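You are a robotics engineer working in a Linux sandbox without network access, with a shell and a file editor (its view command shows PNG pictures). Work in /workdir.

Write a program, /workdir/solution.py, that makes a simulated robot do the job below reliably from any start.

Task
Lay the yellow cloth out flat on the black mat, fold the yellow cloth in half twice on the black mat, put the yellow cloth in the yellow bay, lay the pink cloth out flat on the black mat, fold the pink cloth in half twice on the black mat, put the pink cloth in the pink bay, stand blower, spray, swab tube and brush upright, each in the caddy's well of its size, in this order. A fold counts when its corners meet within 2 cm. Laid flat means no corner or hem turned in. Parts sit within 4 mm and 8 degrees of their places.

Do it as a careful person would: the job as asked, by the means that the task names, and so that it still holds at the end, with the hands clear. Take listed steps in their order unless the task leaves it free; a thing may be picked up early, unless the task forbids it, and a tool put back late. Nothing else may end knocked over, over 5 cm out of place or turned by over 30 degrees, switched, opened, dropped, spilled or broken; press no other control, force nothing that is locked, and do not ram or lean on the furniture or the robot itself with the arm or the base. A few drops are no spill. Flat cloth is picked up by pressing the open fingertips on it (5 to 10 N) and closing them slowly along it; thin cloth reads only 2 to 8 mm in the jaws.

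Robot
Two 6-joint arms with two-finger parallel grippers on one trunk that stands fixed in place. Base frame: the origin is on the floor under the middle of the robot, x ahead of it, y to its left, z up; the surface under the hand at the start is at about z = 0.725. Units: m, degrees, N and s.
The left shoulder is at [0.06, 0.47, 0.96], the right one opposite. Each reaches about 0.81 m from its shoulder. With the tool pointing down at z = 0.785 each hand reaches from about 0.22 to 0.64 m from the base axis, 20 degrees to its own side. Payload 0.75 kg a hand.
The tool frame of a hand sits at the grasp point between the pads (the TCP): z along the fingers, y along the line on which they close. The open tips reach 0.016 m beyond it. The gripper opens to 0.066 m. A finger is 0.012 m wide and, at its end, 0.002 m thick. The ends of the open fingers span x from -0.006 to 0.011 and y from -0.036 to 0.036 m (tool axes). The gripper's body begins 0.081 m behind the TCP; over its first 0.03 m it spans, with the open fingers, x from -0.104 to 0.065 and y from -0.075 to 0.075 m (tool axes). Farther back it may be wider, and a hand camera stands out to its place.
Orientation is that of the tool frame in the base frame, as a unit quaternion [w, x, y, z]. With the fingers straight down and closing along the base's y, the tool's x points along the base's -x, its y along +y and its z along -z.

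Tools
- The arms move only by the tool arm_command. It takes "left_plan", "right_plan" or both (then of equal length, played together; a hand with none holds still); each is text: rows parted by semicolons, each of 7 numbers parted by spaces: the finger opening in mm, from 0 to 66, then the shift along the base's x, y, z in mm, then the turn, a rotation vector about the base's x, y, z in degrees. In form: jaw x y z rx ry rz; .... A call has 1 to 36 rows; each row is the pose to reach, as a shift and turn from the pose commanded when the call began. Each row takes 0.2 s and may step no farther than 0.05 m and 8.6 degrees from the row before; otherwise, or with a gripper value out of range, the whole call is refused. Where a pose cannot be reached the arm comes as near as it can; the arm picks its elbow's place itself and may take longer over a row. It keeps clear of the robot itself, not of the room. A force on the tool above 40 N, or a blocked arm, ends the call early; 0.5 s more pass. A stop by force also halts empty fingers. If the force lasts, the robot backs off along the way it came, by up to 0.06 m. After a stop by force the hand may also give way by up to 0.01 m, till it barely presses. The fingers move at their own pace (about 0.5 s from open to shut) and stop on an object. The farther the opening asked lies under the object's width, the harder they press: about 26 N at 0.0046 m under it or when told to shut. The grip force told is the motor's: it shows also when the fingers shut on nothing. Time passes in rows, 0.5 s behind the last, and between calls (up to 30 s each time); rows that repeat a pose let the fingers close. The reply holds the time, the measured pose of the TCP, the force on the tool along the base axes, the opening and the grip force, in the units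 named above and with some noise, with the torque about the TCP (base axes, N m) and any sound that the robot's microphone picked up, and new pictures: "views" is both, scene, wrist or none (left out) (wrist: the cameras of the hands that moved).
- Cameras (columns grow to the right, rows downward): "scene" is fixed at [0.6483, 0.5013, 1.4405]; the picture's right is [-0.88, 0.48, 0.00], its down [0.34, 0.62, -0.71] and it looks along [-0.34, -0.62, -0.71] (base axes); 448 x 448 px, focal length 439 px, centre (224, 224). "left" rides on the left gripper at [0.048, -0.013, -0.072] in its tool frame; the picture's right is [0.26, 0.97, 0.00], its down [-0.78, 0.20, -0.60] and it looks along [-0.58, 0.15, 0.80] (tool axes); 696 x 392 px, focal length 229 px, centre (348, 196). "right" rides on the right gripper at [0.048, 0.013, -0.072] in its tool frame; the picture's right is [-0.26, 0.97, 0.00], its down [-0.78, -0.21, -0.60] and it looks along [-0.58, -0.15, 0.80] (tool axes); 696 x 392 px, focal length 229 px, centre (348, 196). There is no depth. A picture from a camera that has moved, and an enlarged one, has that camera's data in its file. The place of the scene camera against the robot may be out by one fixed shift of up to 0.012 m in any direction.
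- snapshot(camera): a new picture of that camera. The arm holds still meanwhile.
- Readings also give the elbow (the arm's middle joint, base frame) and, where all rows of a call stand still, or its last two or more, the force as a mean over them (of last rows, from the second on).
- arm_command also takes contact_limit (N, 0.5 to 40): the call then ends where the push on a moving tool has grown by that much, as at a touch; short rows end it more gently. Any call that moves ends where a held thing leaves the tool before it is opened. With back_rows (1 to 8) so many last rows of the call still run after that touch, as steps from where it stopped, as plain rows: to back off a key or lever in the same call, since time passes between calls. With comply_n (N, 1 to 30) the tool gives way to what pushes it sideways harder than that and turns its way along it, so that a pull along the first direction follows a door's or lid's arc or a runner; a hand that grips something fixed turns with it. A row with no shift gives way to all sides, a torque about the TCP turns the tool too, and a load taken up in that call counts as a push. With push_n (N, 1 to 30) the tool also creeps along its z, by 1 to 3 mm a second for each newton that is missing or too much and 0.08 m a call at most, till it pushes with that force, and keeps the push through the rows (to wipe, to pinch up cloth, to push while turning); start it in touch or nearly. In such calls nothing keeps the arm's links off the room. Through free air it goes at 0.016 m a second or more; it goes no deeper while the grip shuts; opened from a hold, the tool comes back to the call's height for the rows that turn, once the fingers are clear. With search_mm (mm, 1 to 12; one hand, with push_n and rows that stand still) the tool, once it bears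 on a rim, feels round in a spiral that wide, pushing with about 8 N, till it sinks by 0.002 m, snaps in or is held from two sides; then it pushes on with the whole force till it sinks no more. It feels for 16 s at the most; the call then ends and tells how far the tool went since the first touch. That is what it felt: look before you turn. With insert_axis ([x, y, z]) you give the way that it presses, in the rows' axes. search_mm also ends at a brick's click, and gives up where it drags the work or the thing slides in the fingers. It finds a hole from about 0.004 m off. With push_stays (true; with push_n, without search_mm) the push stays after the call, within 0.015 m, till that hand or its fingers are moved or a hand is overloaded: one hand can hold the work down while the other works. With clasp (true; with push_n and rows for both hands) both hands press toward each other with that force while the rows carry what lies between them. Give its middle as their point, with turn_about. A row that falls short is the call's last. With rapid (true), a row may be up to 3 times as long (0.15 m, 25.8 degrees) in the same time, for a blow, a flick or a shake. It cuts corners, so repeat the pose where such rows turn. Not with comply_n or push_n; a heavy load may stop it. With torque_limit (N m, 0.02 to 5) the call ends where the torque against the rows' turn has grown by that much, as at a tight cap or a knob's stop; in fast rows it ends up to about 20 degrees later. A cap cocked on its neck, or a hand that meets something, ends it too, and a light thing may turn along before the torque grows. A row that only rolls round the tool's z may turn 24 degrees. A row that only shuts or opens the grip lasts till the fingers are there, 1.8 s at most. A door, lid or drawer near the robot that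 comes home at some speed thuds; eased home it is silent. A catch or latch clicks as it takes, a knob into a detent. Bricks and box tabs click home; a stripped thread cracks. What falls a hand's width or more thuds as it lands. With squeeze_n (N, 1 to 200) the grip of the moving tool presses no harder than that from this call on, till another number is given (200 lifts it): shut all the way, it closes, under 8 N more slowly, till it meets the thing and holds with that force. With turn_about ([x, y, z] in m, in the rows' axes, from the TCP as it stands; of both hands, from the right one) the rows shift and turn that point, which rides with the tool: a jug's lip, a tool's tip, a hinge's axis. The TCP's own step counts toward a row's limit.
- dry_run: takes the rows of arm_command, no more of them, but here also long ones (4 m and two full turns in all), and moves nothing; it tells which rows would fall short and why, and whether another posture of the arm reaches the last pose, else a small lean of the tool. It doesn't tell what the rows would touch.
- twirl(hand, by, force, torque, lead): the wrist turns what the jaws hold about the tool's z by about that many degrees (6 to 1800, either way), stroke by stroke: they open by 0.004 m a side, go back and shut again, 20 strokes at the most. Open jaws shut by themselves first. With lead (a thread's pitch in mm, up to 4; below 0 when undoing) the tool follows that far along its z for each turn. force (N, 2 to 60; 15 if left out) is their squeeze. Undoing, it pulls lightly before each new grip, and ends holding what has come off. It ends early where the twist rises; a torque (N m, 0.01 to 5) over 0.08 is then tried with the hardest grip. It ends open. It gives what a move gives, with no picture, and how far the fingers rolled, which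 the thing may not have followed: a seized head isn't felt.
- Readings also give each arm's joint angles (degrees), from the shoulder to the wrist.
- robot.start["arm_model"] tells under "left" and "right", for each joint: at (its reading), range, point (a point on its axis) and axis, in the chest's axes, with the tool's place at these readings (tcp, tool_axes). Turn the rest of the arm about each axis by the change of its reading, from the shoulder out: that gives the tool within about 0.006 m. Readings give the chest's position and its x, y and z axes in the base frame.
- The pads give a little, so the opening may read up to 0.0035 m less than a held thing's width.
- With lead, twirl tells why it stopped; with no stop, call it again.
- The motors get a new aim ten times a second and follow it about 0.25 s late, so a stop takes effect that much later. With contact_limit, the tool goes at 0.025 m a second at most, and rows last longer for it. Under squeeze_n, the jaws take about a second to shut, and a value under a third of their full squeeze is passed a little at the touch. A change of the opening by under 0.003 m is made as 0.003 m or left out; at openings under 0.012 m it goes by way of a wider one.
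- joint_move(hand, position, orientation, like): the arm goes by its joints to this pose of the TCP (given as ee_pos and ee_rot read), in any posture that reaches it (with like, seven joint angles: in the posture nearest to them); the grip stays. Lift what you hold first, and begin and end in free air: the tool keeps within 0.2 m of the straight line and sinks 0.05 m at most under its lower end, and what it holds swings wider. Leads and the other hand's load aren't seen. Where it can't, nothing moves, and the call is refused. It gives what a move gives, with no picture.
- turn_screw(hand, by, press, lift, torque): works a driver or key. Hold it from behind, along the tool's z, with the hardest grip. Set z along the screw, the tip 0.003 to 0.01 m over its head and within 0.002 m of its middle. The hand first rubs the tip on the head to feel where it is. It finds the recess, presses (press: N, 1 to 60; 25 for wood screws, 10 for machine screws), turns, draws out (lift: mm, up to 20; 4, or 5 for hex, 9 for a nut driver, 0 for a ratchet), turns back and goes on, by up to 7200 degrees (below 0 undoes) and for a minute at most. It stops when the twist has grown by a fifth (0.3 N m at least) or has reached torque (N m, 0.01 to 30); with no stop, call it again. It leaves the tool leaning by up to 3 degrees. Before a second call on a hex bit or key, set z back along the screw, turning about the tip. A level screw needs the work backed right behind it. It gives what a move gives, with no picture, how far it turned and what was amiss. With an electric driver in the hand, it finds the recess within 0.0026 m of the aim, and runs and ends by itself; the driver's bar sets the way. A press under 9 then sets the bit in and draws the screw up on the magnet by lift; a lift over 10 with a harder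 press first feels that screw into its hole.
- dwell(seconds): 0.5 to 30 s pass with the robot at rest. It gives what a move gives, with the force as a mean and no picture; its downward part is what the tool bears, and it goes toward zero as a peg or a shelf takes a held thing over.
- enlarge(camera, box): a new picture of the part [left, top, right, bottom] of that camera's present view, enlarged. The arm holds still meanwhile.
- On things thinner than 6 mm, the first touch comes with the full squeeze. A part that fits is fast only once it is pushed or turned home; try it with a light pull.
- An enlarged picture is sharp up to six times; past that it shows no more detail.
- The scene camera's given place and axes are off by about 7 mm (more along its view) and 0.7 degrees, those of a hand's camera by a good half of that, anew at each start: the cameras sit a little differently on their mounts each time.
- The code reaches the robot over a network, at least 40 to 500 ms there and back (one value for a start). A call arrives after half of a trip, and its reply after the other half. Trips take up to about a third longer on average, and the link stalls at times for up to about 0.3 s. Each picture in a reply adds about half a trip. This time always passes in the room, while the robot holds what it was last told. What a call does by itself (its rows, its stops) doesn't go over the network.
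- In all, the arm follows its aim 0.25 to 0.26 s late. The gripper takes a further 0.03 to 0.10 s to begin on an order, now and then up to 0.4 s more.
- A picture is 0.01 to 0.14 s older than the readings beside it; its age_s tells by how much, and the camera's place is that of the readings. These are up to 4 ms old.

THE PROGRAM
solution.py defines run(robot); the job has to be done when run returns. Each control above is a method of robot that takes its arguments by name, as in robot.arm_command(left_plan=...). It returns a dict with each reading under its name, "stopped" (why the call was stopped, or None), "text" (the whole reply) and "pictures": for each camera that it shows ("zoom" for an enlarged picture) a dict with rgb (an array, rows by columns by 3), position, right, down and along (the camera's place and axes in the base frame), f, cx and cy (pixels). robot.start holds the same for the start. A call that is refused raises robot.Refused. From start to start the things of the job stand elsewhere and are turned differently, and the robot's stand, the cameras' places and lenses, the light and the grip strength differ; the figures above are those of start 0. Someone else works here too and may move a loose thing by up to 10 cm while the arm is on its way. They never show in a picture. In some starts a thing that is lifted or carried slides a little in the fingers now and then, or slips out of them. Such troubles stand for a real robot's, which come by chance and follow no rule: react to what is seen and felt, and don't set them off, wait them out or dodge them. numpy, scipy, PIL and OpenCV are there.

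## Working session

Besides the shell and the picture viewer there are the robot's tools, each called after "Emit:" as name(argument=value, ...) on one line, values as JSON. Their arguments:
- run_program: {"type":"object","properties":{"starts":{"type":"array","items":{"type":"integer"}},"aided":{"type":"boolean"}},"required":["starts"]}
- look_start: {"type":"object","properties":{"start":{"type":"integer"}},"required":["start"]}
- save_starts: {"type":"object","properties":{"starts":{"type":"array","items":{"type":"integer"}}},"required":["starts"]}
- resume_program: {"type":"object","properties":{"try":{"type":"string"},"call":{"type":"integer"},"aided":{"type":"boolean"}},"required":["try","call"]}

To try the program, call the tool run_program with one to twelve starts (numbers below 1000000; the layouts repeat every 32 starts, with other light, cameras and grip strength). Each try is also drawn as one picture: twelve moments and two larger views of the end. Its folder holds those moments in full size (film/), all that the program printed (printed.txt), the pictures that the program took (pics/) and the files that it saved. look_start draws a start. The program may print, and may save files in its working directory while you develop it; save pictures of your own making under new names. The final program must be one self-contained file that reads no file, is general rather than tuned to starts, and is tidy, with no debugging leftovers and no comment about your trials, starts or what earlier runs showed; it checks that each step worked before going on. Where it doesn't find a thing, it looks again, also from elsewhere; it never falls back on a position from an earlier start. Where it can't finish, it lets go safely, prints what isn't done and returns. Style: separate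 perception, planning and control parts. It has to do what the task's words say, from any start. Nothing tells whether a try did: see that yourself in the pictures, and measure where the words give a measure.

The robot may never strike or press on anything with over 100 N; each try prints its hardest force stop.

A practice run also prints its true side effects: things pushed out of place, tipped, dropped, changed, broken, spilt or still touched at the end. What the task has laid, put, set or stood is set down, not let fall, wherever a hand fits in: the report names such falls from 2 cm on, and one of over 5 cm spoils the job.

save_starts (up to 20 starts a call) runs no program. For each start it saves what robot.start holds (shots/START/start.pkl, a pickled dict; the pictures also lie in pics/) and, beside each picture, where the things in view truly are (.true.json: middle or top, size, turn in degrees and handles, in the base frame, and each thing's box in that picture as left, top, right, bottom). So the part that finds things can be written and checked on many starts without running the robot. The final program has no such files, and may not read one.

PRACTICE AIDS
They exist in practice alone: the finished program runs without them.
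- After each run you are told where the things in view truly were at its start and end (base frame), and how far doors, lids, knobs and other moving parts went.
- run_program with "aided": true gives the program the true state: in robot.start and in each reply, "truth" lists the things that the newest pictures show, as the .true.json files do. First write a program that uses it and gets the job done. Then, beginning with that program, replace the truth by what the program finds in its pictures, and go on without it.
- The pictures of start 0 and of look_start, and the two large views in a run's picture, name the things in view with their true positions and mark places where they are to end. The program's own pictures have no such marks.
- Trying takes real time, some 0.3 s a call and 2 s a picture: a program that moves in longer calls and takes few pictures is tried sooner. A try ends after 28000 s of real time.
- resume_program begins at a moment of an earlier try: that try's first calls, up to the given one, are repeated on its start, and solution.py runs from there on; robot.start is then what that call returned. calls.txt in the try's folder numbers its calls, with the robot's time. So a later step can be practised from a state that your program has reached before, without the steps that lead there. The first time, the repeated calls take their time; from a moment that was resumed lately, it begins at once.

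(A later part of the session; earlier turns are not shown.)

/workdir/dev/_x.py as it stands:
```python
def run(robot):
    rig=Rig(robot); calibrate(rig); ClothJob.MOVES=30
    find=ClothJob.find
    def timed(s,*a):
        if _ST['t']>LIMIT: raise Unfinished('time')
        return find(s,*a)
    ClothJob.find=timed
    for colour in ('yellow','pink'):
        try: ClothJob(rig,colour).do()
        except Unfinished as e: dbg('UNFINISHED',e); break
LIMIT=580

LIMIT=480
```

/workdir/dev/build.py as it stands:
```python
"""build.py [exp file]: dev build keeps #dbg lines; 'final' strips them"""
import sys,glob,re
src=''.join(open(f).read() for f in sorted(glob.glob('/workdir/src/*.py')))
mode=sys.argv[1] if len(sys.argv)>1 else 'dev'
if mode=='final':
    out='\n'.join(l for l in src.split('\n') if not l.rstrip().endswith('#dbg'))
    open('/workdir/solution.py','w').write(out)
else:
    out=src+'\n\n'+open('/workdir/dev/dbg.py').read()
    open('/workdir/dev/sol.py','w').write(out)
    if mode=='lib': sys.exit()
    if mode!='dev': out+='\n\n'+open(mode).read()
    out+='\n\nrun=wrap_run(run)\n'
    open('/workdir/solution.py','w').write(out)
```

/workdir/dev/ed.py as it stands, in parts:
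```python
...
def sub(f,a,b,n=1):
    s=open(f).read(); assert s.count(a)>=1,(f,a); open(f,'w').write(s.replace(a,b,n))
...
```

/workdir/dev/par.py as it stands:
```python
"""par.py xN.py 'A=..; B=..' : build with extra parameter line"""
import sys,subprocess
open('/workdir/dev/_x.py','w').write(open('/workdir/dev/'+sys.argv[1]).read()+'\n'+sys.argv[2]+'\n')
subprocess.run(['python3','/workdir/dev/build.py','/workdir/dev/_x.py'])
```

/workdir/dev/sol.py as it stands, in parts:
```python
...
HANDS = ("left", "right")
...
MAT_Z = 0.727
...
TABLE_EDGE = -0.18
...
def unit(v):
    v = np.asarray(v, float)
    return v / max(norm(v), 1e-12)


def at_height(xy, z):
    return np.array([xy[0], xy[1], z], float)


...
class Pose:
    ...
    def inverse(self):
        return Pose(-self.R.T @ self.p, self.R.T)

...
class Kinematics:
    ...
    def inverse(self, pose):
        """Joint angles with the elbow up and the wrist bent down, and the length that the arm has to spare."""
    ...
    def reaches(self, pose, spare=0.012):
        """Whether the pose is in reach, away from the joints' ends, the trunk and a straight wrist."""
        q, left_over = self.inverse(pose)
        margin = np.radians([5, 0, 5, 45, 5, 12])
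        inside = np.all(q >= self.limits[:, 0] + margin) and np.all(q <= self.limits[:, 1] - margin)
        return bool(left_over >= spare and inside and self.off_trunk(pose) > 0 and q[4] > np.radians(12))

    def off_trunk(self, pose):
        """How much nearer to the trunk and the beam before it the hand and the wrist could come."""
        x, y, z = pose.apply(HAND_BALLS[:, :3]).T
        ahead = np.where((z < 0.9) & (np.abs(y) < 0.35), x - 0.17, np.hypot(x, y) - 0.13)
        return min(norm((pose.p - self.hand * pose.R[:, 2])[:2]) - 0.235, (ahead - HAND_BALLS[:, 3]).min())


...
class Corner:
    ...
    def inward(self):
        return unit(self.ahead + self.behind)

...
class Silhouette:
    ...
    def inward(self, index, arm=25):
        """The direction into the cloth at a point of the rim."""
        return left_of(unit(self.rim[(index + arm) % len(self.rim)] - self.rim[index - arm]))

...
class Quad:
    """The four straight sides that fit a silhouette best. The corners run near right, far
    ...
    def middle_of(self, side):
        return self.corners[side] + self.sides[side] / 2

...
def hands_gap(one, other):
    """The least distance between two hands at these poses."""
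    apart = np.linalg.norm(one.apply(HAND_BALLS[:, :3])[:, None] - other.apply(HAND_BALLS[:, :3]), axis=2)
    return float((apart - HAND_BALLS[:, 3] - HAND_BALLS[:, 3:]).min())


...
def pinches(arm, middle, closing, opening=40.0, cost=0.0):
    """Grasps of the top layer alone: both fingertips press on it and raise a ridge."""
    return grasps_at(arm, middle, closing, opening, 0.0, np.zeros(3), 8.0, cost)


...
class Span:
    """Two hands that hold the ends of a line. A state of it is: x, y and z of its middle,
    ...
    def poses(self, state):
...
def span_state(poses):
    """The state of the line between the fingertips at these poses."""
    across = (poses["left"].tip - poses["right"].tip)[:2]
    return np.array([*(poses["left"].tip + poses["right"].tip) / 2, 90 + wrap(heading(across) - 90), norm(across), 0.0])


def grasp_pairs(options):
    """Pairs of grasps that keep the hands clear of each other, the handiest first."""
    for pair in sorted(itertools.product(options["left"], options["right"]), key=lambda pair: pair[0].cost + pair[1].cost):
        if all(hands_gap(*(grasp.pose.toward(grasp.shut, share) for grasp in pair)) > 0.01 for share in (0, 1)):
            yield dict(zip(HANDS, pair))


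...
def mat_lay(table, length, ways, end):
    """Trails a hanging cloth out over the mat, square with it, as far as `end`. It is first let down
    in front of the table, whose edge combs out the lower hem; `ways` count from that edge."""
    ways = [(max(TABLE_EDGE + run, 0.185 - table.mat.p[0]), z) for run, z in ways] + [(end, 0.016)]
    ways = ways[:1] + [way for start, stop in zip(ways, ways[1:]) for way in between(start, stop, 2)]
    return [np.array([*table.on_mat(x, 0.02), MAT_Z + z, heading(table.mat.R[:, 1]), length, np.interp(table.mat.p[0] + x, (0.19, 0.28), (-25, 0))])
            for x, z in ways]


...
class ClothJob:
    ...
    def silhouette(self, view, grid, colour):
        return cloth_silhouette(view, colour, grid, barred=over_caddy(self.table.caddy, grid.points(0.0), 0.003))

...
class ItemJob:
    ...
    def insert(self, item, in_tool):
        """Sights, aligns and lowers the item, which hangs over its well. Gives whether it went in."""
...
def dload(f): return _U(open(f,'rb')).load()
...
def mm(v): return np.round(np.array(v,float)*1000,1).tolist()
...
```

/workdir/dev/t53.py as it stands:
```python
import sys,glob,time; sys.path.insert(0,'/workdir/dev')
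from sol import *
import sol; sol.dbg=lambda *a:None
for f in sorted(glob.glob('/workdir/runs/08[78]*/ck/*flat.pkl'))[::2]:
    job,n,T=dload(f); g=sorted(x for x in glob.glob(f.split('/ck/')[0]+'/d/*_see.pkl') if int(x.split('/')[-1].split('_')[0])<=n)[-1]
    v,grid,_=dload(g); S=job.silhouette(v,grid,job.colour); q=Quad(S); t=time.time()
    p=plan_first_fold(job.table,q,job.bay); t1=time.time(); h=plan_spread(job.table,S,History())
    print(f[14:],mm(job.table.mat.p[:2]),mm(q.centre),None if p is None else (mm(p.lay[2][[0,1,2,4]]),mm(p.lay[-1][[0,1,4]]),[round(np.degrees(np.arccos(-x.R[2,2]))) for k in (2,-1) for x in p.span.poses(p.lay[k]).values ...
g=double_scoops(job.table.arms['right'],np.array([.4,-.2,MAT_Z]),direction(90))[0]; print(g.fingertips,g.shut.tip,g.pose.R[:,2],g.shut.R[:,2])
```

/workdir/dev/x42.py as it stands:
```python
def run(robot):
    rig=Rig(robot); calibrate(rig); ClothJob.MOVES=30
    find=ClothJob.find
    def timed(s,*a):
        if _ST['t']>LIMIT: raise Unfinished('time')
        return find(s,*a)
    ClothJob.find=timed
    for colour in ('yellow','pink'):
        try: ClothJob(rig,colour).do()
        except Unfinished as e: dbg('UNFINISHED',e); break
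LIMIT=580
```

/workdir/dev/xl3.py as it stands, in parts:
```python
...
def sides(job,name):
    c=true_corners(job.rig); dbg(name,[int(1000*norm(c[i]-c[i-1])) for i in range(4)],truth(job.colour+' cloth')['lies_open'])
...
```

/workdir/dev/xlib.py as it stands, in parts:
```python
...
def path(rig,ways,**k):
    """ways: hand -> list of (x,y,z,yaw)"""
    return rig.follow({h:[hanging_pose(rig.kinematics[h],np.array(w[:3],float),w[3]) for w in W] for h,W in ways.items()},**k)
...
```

```bash
cd /workdir; cat > dev/t58.py <<'EOF'
import sys,glob,time; sys.path.insert(0,'/workdir/dev')
from sol import *
import sol; sol.dbg=lambda *a:None
for f in ['/workdir/runs/087_start1205/ck/264flat.pkl','/workdir/runs/087_start1209/ck/140flat.pkl']:
    job,n,T=dload(f); g=sorted(x for x in glob.glob(f.split('/ck/')[0]+'/d/*_see.pkl') if int(x.split('/')[-1].split('_')[0])<=n)[-1]
    v,grid,_=dload(g); S=job.silhouette(v,grid,job.colour); sheet=Quad(S); table=job.table
    options={}
    for hand, side in (("left", 2), ("right", 0)):
        middle = sheet.middle_of(side)
        options[hand] = pinches(table.arms[hand], at_height(middle + 0.021 * sheet.inward(side), MAT_Z), unit(sheet.sides[side]))
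    print(mm(table.mat.p), TABLE_EDGE)
    for grasps in itertools.islice(grasp_pairs(options), 2):
        shut = {hand: grasp.shut for hand, grasp in grasps.items()}
        _, _, _, bearing, length, _ = span_state(shut)
        span = Span(table.arms, {hand: grasp.yaw - bearing for hand, grasp in grasps.items()})
        print(span.twists,length)
        for y in (table.mat.p[1]+0.02,table.mat.p[1]+0.04,-0.08):
          for x in (0.185,0.2,0.215,0.23):
            row=[]
            for z in (0.16,0.12,0.10,0.078,0.06):
                for roll in (-25,):
                    st=np.array([x,y,MAT_Z+z,90,length,roll]); P=span.poses(st)
                    row.append(' '.join('%s%d:%d/%d'%(h[0],table.arms[h].reaches(P[h],0.008),1000*table.arms[h].off_trunk(P[h]),np.degrees(table.arms[h].inverse(P[h])[0][4])) for h in HANDS)+' g%d'%(1000*hands_gap(*P.values())))
            print('%.3f %.3f'%(y,x),' | '.join(row))
        break
EOF
python3 dev/t58.py; sed -n 1,91p src/c_planning.py; grep -n "def off_trunk" -B30 -A25 src/a_geometry.py
```

```text
[400.7, -153.2, 0.0] -0.18
{'left': np.float64(179.97185980169536), 'right': np.float64(0.25089161012535044)} 0.2150823591971989
-0.133 0.185 l1:23/80 r1:130/69 g15 | l0:-49/61 r0:-15/42 g15 | l0:-49/58 r0:-39/37 g15 | l0:-49/55 r0:-39/31 g15 | l0:-49/52 r0:-39/27 g15
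-0.133 0.200 l1:38/82 r1:142/70 g15 | l1:10/77 r1:10/62 g15 | l1:10/74 r1:10/59 g15 | l1:7/72 r1:7/55 g15 | l1:7/70 r1:7/52 g15
-0.133 0.215 l1:53/83 r1:154/71 g15 | l1:25/78 r1:25/64 g15 | l1:25/76 r1:25/60 g15 | l1:22/73 r1:22/56 g15 | l1:22/71 r1:22/53 g15
-0.133 0.230 l1:68/85 r1:167/72 g15 | l1:40/80 r1:40/65 g15 | l1:40/78 r1:40/61 g15 | l1:37/75 r1:37/58 g15 | l1:37/73 r1:37/55 g15
-0.113 0.185 l1:23/78 r1:118/69 g15 | l0:-49/58 r0:-15/42 g15 | l0:-49/55 r0:-39/37 g15 | l0:-49/52 r0:-39/32 g15 | l0:-49/49 r0:-39/28 g15
-0.113 0.200 l1:38/79 r1:131/70 g15 | l1:10/74 r1:10/63 g15 | l1:10/72 r1:10/59 g15 | l1:7/69 r1:7/55 g15 | l1:7/67 r1:7/52 g15
-0.113 0.215 l1:53/81 r1:144/71 g15 | l1:25/76 r1:25/64 g15 | l1:25/73 r1:25/60 g15 | l1:22/71 r1:22/57 g15 | l1:22/69 r1:22/54 g15
-0.113 0.230 l1:68/83 r1:157/72 g15 | l1:40/78 r1:40/65 g15 | l1:40/75 r1:40/62 g15 | l1:37/73 r1:37/58 g15 | l1:37/71 r1:37/55 g15
-0.080 0.185 l1:27/75 r1:101/69 g15 | l0:-43/54 r0:-15/43 g15 | l0:-43/51 r0:-39/39 g15 | l0:-43/48 r0:-39/34 g15 | l0:-43/45 r0:-39/30 g15
-0.080 0.200 l1:42/76 r1:115/70 g15 | l1:10/71 r1:10/63 g15 | l1:10/68 r1:10/60 g15 | l1:7/66 r1:7/56 g15 | l1:7/64 r1:7/53 g15
-0.080 0.215 l1:57/78 r1:128/71 g15 | l1:25/73 r1:25/64 g15 | l1:25/70 r1:25/61 g15 | l1:22/67 r1:22/58 g15 | l1:22/65 r1:22/55 g15
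-0.080 0.230 l1:71/79 r1:142/72 g15 | l1:40/74 r1:40/66 g15 | l1:40/72 r1:40/63 g15 | l1:37/69 r1:37/59 g15 | l1:37/67 r1:37/56 g15
[405.8, -150.7, 0.0] -0.18
{'left': np.float64(180.08773065553538), 'right': np.float64(-1.0799011425144158)} 0.2168397971512976
-0.131 0.185 l1:23/80 r1:130/69 g16 | l0:-49/60 r0:-15/42 g16 | l0:-49/57 r0:-39/37 g16 | l0:-49/54 r0:-39/31 g16 | l0:-49/52 r0:-39/27 g16
-0.131 0.200 l1:38/81 r1:142/70 g16 | l1:10/76 r1:10/62 g16 | l1:10/74 r1:10/59 g16 | l1:7/71 r1:7/55 g16 | l1:7/69 r1:7/52 g16
-0.131 0.215 l1:53/83 r1:155/71 g16 | l1:25/78 r1:25/64 g16 | l1:25/75 r1:25/60 g16 | l1:22/73 r1:22/56 g16 | l1:22/71 r1:22/53 g16
-0.131 0.230 l1:68/85 r1:167/72 g16 | l1:40/80 r1:40/65 g16 | l1:40/77 r1:40/61 g16 | l1:37/75 r1:37/58 g16 | l1:37/73 r1:37/55 g16
-0.111 0.185 l1:23/78 r1:119/69 g16 | l0:-48/58 r0:-15/42 g16 | l0:-48/55 r0:-39/37 g16 | l0:-48/51 r0:-39/32 g16 | l0:-48/49 r0:-39/28 g16
-0.111 0.200 l1:38/79 r1:131/70 g16 | l1:10/74 r1:10/63 g16 | l1:10/71 r1:10/59 g16 | l1:7/69 r1:7/55 g16 | l1:7/67 r1:7/52 g16
-0.111 0.215 l1:53/81 r1:144/71 g16 | l1:25/76 r1:25/64 g16 | l1:25/73 r1:25/60 g16 | l1:22/71 r1:22/57 g16 | l1:22/69 r1:22/54 g16
-0.111 0.230 l1:68/82 r1:157/72 g16 | l1:40/77 r1:40/65 g16 | l1:40/75 r1:40/62 g16 | l1:37/72 r1:37/58 g16 | l1:37/70 r1:37/55 g16
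-0.080 0.185 l1:27/75 r1:103/69 g16 | l0:-43/54 r0:-15/43 g16 | l0:-43/51 r0:-39/39 g16 | l0:-43/48 r0:-39/34 g16 | l0:-43/45 r0:-39/30 g16
-0.080 0.200 l1:42/76 r1:117/70 g16 | l1:10/71 r1:10/63 g16 | l1:10/68 r1:10/60 g16 | l1:7/66 r1:7/56 g16 | l1:7/64 r1:7/53 g16
-0.080 0.215 l1:57/78 r1:130/71 g16 | l1:25/72 r1:25/64 g16 | l1:25/70 r1:25/61 g16 | l1:22/67 r1:22/58 g16 | l1:22/65 r1:22/55 g16
-0.080 0.230 l1:71/79 r1:142/72 g16 | l1:40/74 r1:40/66 g16 | l1:40/72 r1:40/62 g16 | l1:37/69 r1:37/59 g16 | l1:37/67 r1:37/56 g16


# --------------------------------------------------------------------------------------
# Planning: poses from which to look
# --------------------------------------------------------------------------------------
REST = {"left": Pose(np.array([0.37, 0.49, 1.04]), tool_axes(0)), "right": Pose(np.array([0.37, -0.53, 1.04]), tool_axes(0))}


def radial(arm, place):
    """Heading from the arm's shoulder to a place."""
    return heading(np.asarray(place)[:2] - arm.shoulder[:2])


def within_reach(arm, pose):
    """The pose, drawn toward the shoulder and away from the trunk as far as it takes to reach it."""
    for _ in range(40):
        if arm.off_trunk(pose) < 0:
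            pose = pose.shifted([0.005, 0.0, 0.0])
        elif arm.inverse(pose)[1] < 0.015:
            pose = pose.shifted(at_height(-0.01 * direction(radial(arm, pose.p)), 0.0))
        else:
            break
    return pose


def joint_path(arm, start, end, count=8):
    """Poses on the way on which the joints turn evenly, never lower than its ends."""
    start, end = within_reach(arm, start), within_reach(arm, end)
    first, last = arm.inverse(start)[0], arm.inverse(end)[0]
    poses = [arm.forward(first + share * (last - first)) for share in np.linspace(0, 1, count)]
    return [pose.shifted(max(0.0, min(start.tip[2], end.tip[2]) - pose.tip[2]) * UP) for pose in poses]


def hands_gap(one, other):
    """The least distance between two hands at these poses."""
    apart = np.linalg.norm(one.apply(HAND_BALLS[:, :3])[:, None] - other.apply(HAND_BALLS[:, :3]), axis=2)
    return float((apart - HAND_BALLS[:, 3] - HAND_BALLS[:, 3:]).min())


def in_turns(paths):
    """Two hands' paths as stages: together, or one after the other if they would come too near."""
    if len(paths) < 2:
        return [paths]
    left, right = (paths[hand] for hand in HANDS)
    choices = [(zip(left, right), [paths]),
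               ([(pose, right[0]) for pose in left] + [(left[-1], pose) for pose in right], [{"left": left}, {"right": right}]),
               ([(left[0], pose) for pose in right] + [(pose, right[-1]) for pose in left], [{"right": right}, {"left": left}])]
    return max(choices, key=lambda choice: min(0.06, *(hands_gap(*pair) for pair in choice[0])))[1]


def room_to_turn(poses):
    """Shifts that take two hands so far apart that each can turn freely."""
    across = at_height(poses["left"].p - poses["right"].p, 0.0)
    shift = max(0.0, 0.34 - norm(across)) / 2 * unit(across)
    return {"left": shift, "right": -shift}


def calibration_poses(arm, target):
    """Poses that show the target with the arm's joints at well varied angles."""
    outward = radial(arm, target)
    table = [(0, 5, 0, 0.32), (40, 22, 90, 0.30), (-10, 25, 40, 0.20), (-50, 25, -30, 0.27), (-35, 25, -90, 0.31),
             (5, 22, -100, 0.21), (50, 12, -160, 0.27), (15, 28, 0, 0.33), (-30, 10, 150, 0.24)]
    poses = []
    for yaw, lean, toward, distance in table:
        axes = tool_axes(outward + yaw, lean, outward + toward)
        poses.append(within_reach(arm, Pose(at_height(target, TABLE_Z) - distance * axes[:, 2], axes)))
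    return poses


def viewing_pose(arm, sample, points, heights=(0.48, 0.42, 0.36, 0.30)):
    """The pose whose camera sees most of the points past the open fingers, and most
    squarely from above. `sample` is any view of that camera with open fingers."""
    free, camera = sample.free(8), sample.calibration.camera_in_tool(sample.camera)
    free[:6] = free[-6:] = free[:, :6] = free[:, -6:] = False
    middle, size = points.mean(axis=0), np.array(free.shape[::-1]) - 1
    outward, found = radial(arm, middle), []
    sights = [np.append((np.array([column, row]) - sample.centre) / sample.f, 1.0)
              for column in (250, 300, 350, 400, 450) for row in (60, 90, 120, 160)]
    for yaw, lean in itertools.product(range(-60, 61, 20), range(-10, 41, 10)):
        axes = tool_axes(outward + yaw, lean, outward)
        for sight, height in itertools.product(sights, heights):
            ray = unit(axes @ camera.R @ sight)
            if ray[2] < -0.6:
                eye = Pose(middle + ray * height / ray[2], axes @ camera.R)
                columns, rows = np.clip(sample.project(points, eye)[0], 0, size).astype(int).T
                merit = 4 * free[rows, columns].mean() - np.arccos(-ray[2]) - 0.001 * abs(yaw) - 0.2 * height
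                found.append((merit, eye))
    for _, eye in sorted(found, key=lambda entry: -entry[0]):
        if arm.reaches(eye @ camera.inverse()):
            return eye @ camera.inverse()
    raise Unfinished("no pose was found from which to look")
155-        base = turn([0, 0, self.sense * q[0]])
156-        fore = base @ turn([0, q[1] + q[2], 0])
157-        axes = fore @ turn([0, 0, self.sense * q[3]]) @ turn([0, q[4], 0]) @ turn([0, 0, self.sense * q[5]])
158-        upper = base @ [np.sin(q[1] + self.bend), 0, np.cos(q[1] + self.bend)]
159-        return Pose(self.shoulder + self.upper * upper + self.fore * fore[:, 2] + self.hand * axes[:, 2], axes)
160-
161-    def inverse(self, pose):
162-        """Joint angles with the elbow up and the wrist bent down, and the length that the arm has to spare."""
163-        reach = pose.p - self.hand * pose.R[:, 2] - self.shoulder
164-        span, swing = norm(reach), np.arctan2(reach[1], reach[0])
165-        inner = np.arccos(np.clip((self.upper ** 2 + span ** 2 - self.fore ** 2) / (2 * self.upper * span), -1, 1))
166-        outer = np.arccos(np.clip((self.fore ** 2 + span ** 2 - self.upper ** 2) / (2 * self.fore * span), -1, 1))
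167-        slope = np.arccos(reach[2] / span)
168-        wrist = (turn([0, 0, swing]) @ turn([0, slope + outer, 0])).T @ pose.R
169-        roll = np.arctan2(wrist[1, 2], wrist[0, 2])
170-        pitch = np.arccos(np.clip(wrist[2, 2], -1, 1))
171-        spin = np.arctan2(wrist[2, 1], -wrist[2, 0])
172-        shoulder = slope - inner - self.bend
173-        q = np.array([self.sense * swing, shoulder, slope + outer - shoulder, self.sense * roll, pitch, self.sense * spin])
174-        lowest = min(slope, self.limits[1, 1] + self.bend)
175-        elbow = self.upper * np.array([np.sin(lowest), np.cos(lowest)])
176-        return q, self.fore - norm(np.array([np.hypot(*reach[:2]), reach[2]]) - elbow)
177-
178-    def reaches(self, pose, spare=0.012):
179-        """Whether the pose is in reach, away from the joints' ends, the trunk and a straight wrist."""
180-        q, left_over = self.inverse(pose)
181-        margin = np.radians([5, 0, 5, 45, 5, 12])
182-        inside = np.all(q >= self.limits[:, 0] + margin) and np.all(q <= self.limits[:, 1] - margin)
183-        return bool(left_over >= spare and inside and self.off_trunk(pose) > 0 and q[4] > np.radians(12))
184-
185:    def off_trunk(self, pose):
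186-        """How much nearer to the trunk and the beam before it the hand and the wrist could come."""
187-        x, y, z = pose.apply(HAND_BALLS[:, :3]).T
188-        ahead = np.where((z < 0.9) & (np.abs(y) < 0.35), x - 0.17, np.hypot(x, y) - 0.13)
189-        return min(norm((pose.p - self.hand * pose.R[:, 2])[:2]) - 0.235, (ahead - HAND_BALLS[:, 3]).min())
```

```bash
cd /workdir; cat dev/ed.py; python3 - <<'EOF'
exec(open('dev/ed.py').read())
sub(P,'ways = [(max(TABLE_EDGE + run, 0.185 - table.mat.p[0]), z) for run, z in ways]','ways = [(max(TABLE_EDGE + run, (0.185 if z > 0.17 else 0.201) - table.mat.p[0]), z) for run, z in ways]')
EOF
python3 dev/build.py lib; python3 dev/t53.py | cut -c1-160 | head -8; cat dev/t56.py; cat dev/t57.py; cat dev/tr.py
```

```text
P='/workdir/src/c_planning2.py'; C='/workdir/src/d_control.py'; J='/workdir/src/e_job2.py'; B='/workdir/src/b_perception2.py'; A='/workdir/src/a_geometry.py'
def sub(f,a,b,n=1):
    s=open(f).read(); assert s.count(a)>=1,(f,a); open(f,'w').write(s.replace(a,b,n))
def cut(f,a,b,new=''):
    s=open(f).read(); i=s.index(a); j=s.index(b,i); open(f,'w').write(s[:i]+new+s[j:])
087_start1204/ck/137flat.pkl [451.4, -98.5] [456.0, -79.3] ([241.3, -79.7, 805.0, 218.0], [441.7, -78.5, 218.0], [12, 12, 6, 6]) True
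087_start1205/ck/264flat.pkl [400.7, -153.2] [419.4, -125.0] ([200.9, -133.7, 805.0, 219.1], [470.6, -133.0, 219.1], [23, 23, 18, 0]) True
087_start1206/ck/707flat.pkl [446.4, -97.5] [430.7, -83.0] ([236.2, -78.7, 805.0, 220.0], [436.7, -77.6, 220.0], [14, 14, 6, 6]) True
087_start1207/ck/365flat.pkl [441.9, -105.2] [433.0, -69.7] ([232.1, -84.0, 805.0, 215.7], [512.0, -85.7, 215.7], [15, 15, 16, 0]) True
087_start1208/ck/495flat.pkl [448.3, -100.6] [450.1, -115.4] ([238.3, -81.2, 805.0, 218.4], [438.9, -80.7, 218.4], [13, 13, 6, 6]) True
087_start1209/ck/140flat.pkl [405.8, -150.7] [422.7, -126.0] ([200.9, -132.0, 805.0, 220.8], [475.6, -130.3, 220.8], [23, 23, 18, 0]) True
087_start1209/ck/541flat.pkl [405.8, -150.7] [409.0, -132.4] ([200.9, -132.0, 805.0, 218.0], [475.6, -130.3, 218.0], [23, 23, 18, 0]) True
087_start1211/ck/127flat.pkl [444.2, -101.5] [441.2, -79.5] ([234.3, -80.7, 805.0, 216.8], [514.3, -81.8, 216.8], [14, 14, 16, 0]) True
import sys,glob,time,pickle; sys.path.insert(0,'/workdir/dev')
from sol import *
for r in sorted(glob.glob('/workdir/runs/08[0-9]*')):
    L=open(r+'/dbg.txt').read().split('\n')
    for i,l in enumerate(L):
        if ' OFF strip' not in l: continue
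        n=int(l[1:].split()[0])
        try: v,grid,T=dload(r+'/d/%03d_see.pkl'%n)
        except Exception: continue
        col=[b.split()[3] for b in L[:i] if ' see ' in b][-1]
        c=np.array(T[col+' cloth']['own_corners']); c=c[np.argsort(c[:,1])]; out=[]
        for p in (c[:2],c[2:]):
            p=p[np.argsort(p[:,2])]; out.append(np.round(1000*(p[1]-p[0])).astype(int).tolist()+[int(1000*p[0,2]-728)])
        res=[b for b in L[i+1:i+16] if 'REL' in b or 'lift2' in b][:2]
        print(r[-13:].replace('_start',' '),n,'right',out[0],'left',out[1],' '.join(('L'+b.split()[-1]) if 'lift2' in b else b.split('REL')[1].split(' [0.')[0] for b in res))
import sys,glob,time,pickle; sys.path.insert(0,'/workdir/dev')
from sol import *
import sol; sol.dbg=lambda *a:None
side=int(sys.argv[2])
for f in sorted(glob.glob('/workdir/runs/'+sys.argv[1]+'*/ck/*strip.pkl')):
    job,n,T=dload(f); v,grid,T=dload(f.split('/ck/')[0]+'/d/%03d_see.pkl'%n); q=Strip(job.silhouette(v,grid,job.colour))
    c=np.array(T[job.colour+' cloth']['own_corners']); c=c[np.argsort(c[:,1])]; out=[]
    for p in (c[:2],c[2:]):
        p=p[np.argsort(p[:,2])]; out.append(np.round(1000*(p[1]-p[0])).astype(int).tolist())
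    print(f[14:],out,np.round(1000*np.array(q.shortfalls(side))),np.round(1000*q.lengths),q.is_neat(0))
"""tr.py RUN: one token per move"""
import sys,glob,re
import numpy as np
def xy(x):
    c=np.array([[0,0,0]]+eval(re.search(r'(\[\[.*\]\]) max',x).group(1))); return max(np.linalg.norm((a-b)[:2]) for a in c for b in c)
for r in sorted(glob.glob('/workdir/runs/'+sys.argv[1]+'*')):
    out=[]
    for l in open(r+'/dbg.txt'):
        m=re.match(r'\[(\d+) (\d+)s\] (.*)',l)
        if not m: continue
        n,t,x=m.groups(); w=x.split()
        if w[0]=='see': out.append(f' {n}:{w[1][0]}{int(100*float(w[5] if len(w)>4 else w[3]))}')
        elif w[0]=='spread' and w[1]=='merit': out.append('>'+{'True':'H','False':'R'}.get(w[-1],w[-1][0].upper()))
        elif w[0]=='drag': out.append('>D')
        elif w[0]=='lacks': out.append('i'+','.join('%s/%.0f'%(a,float(b)) for a,b in re.findall(r'\((\d), ([\d.]+)\)',x)))
        elif w[0]=='worst': out.append('=%.0f'%float(w[1]))
        elif w[0]=='MISSED': out.append('miss')
        elif w[0]=='ROOM': out.append('room')
        elif w[0]=='SET': out.append('setdown')
        elif w[0]=='STOP': out.append('!'+('left' if 'left the tool' in x else 'F' if 'force' in x.split('time')[0] else 'reach'))
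        elif w[0]=='lifted': out.append('('+','.join(re.findall(r'\], ([\d.]+)\)',x))+')')
        elif w[0]=='taut': out.append({'True':'n','False':''}.get(w[2],w[2]))
        elif w[0]=='fold1': out.append('>FOLD1')
        elif w[0]=='lift2': out.append('>L'+w[4])
        elif w[0]=='PAIRS': out.append(x[5:].replace(' ',''))
        elif w[0]=='REL': out.append(' REL%d/'%xy(x)+re.search(r'max (\d+)',x).group(1))
        elif w[0] in('UNFINISHED','Traceback'): out.append(' '+w[0])
    print(r.split('start')[1],''.join(out))
```

```bash
cd /workdir; python3 dev/par.py x42.py 'LIMIT=500'; tail -5 solution.py
```

```text
LIMIT=500


run=wrap_run(run)
```

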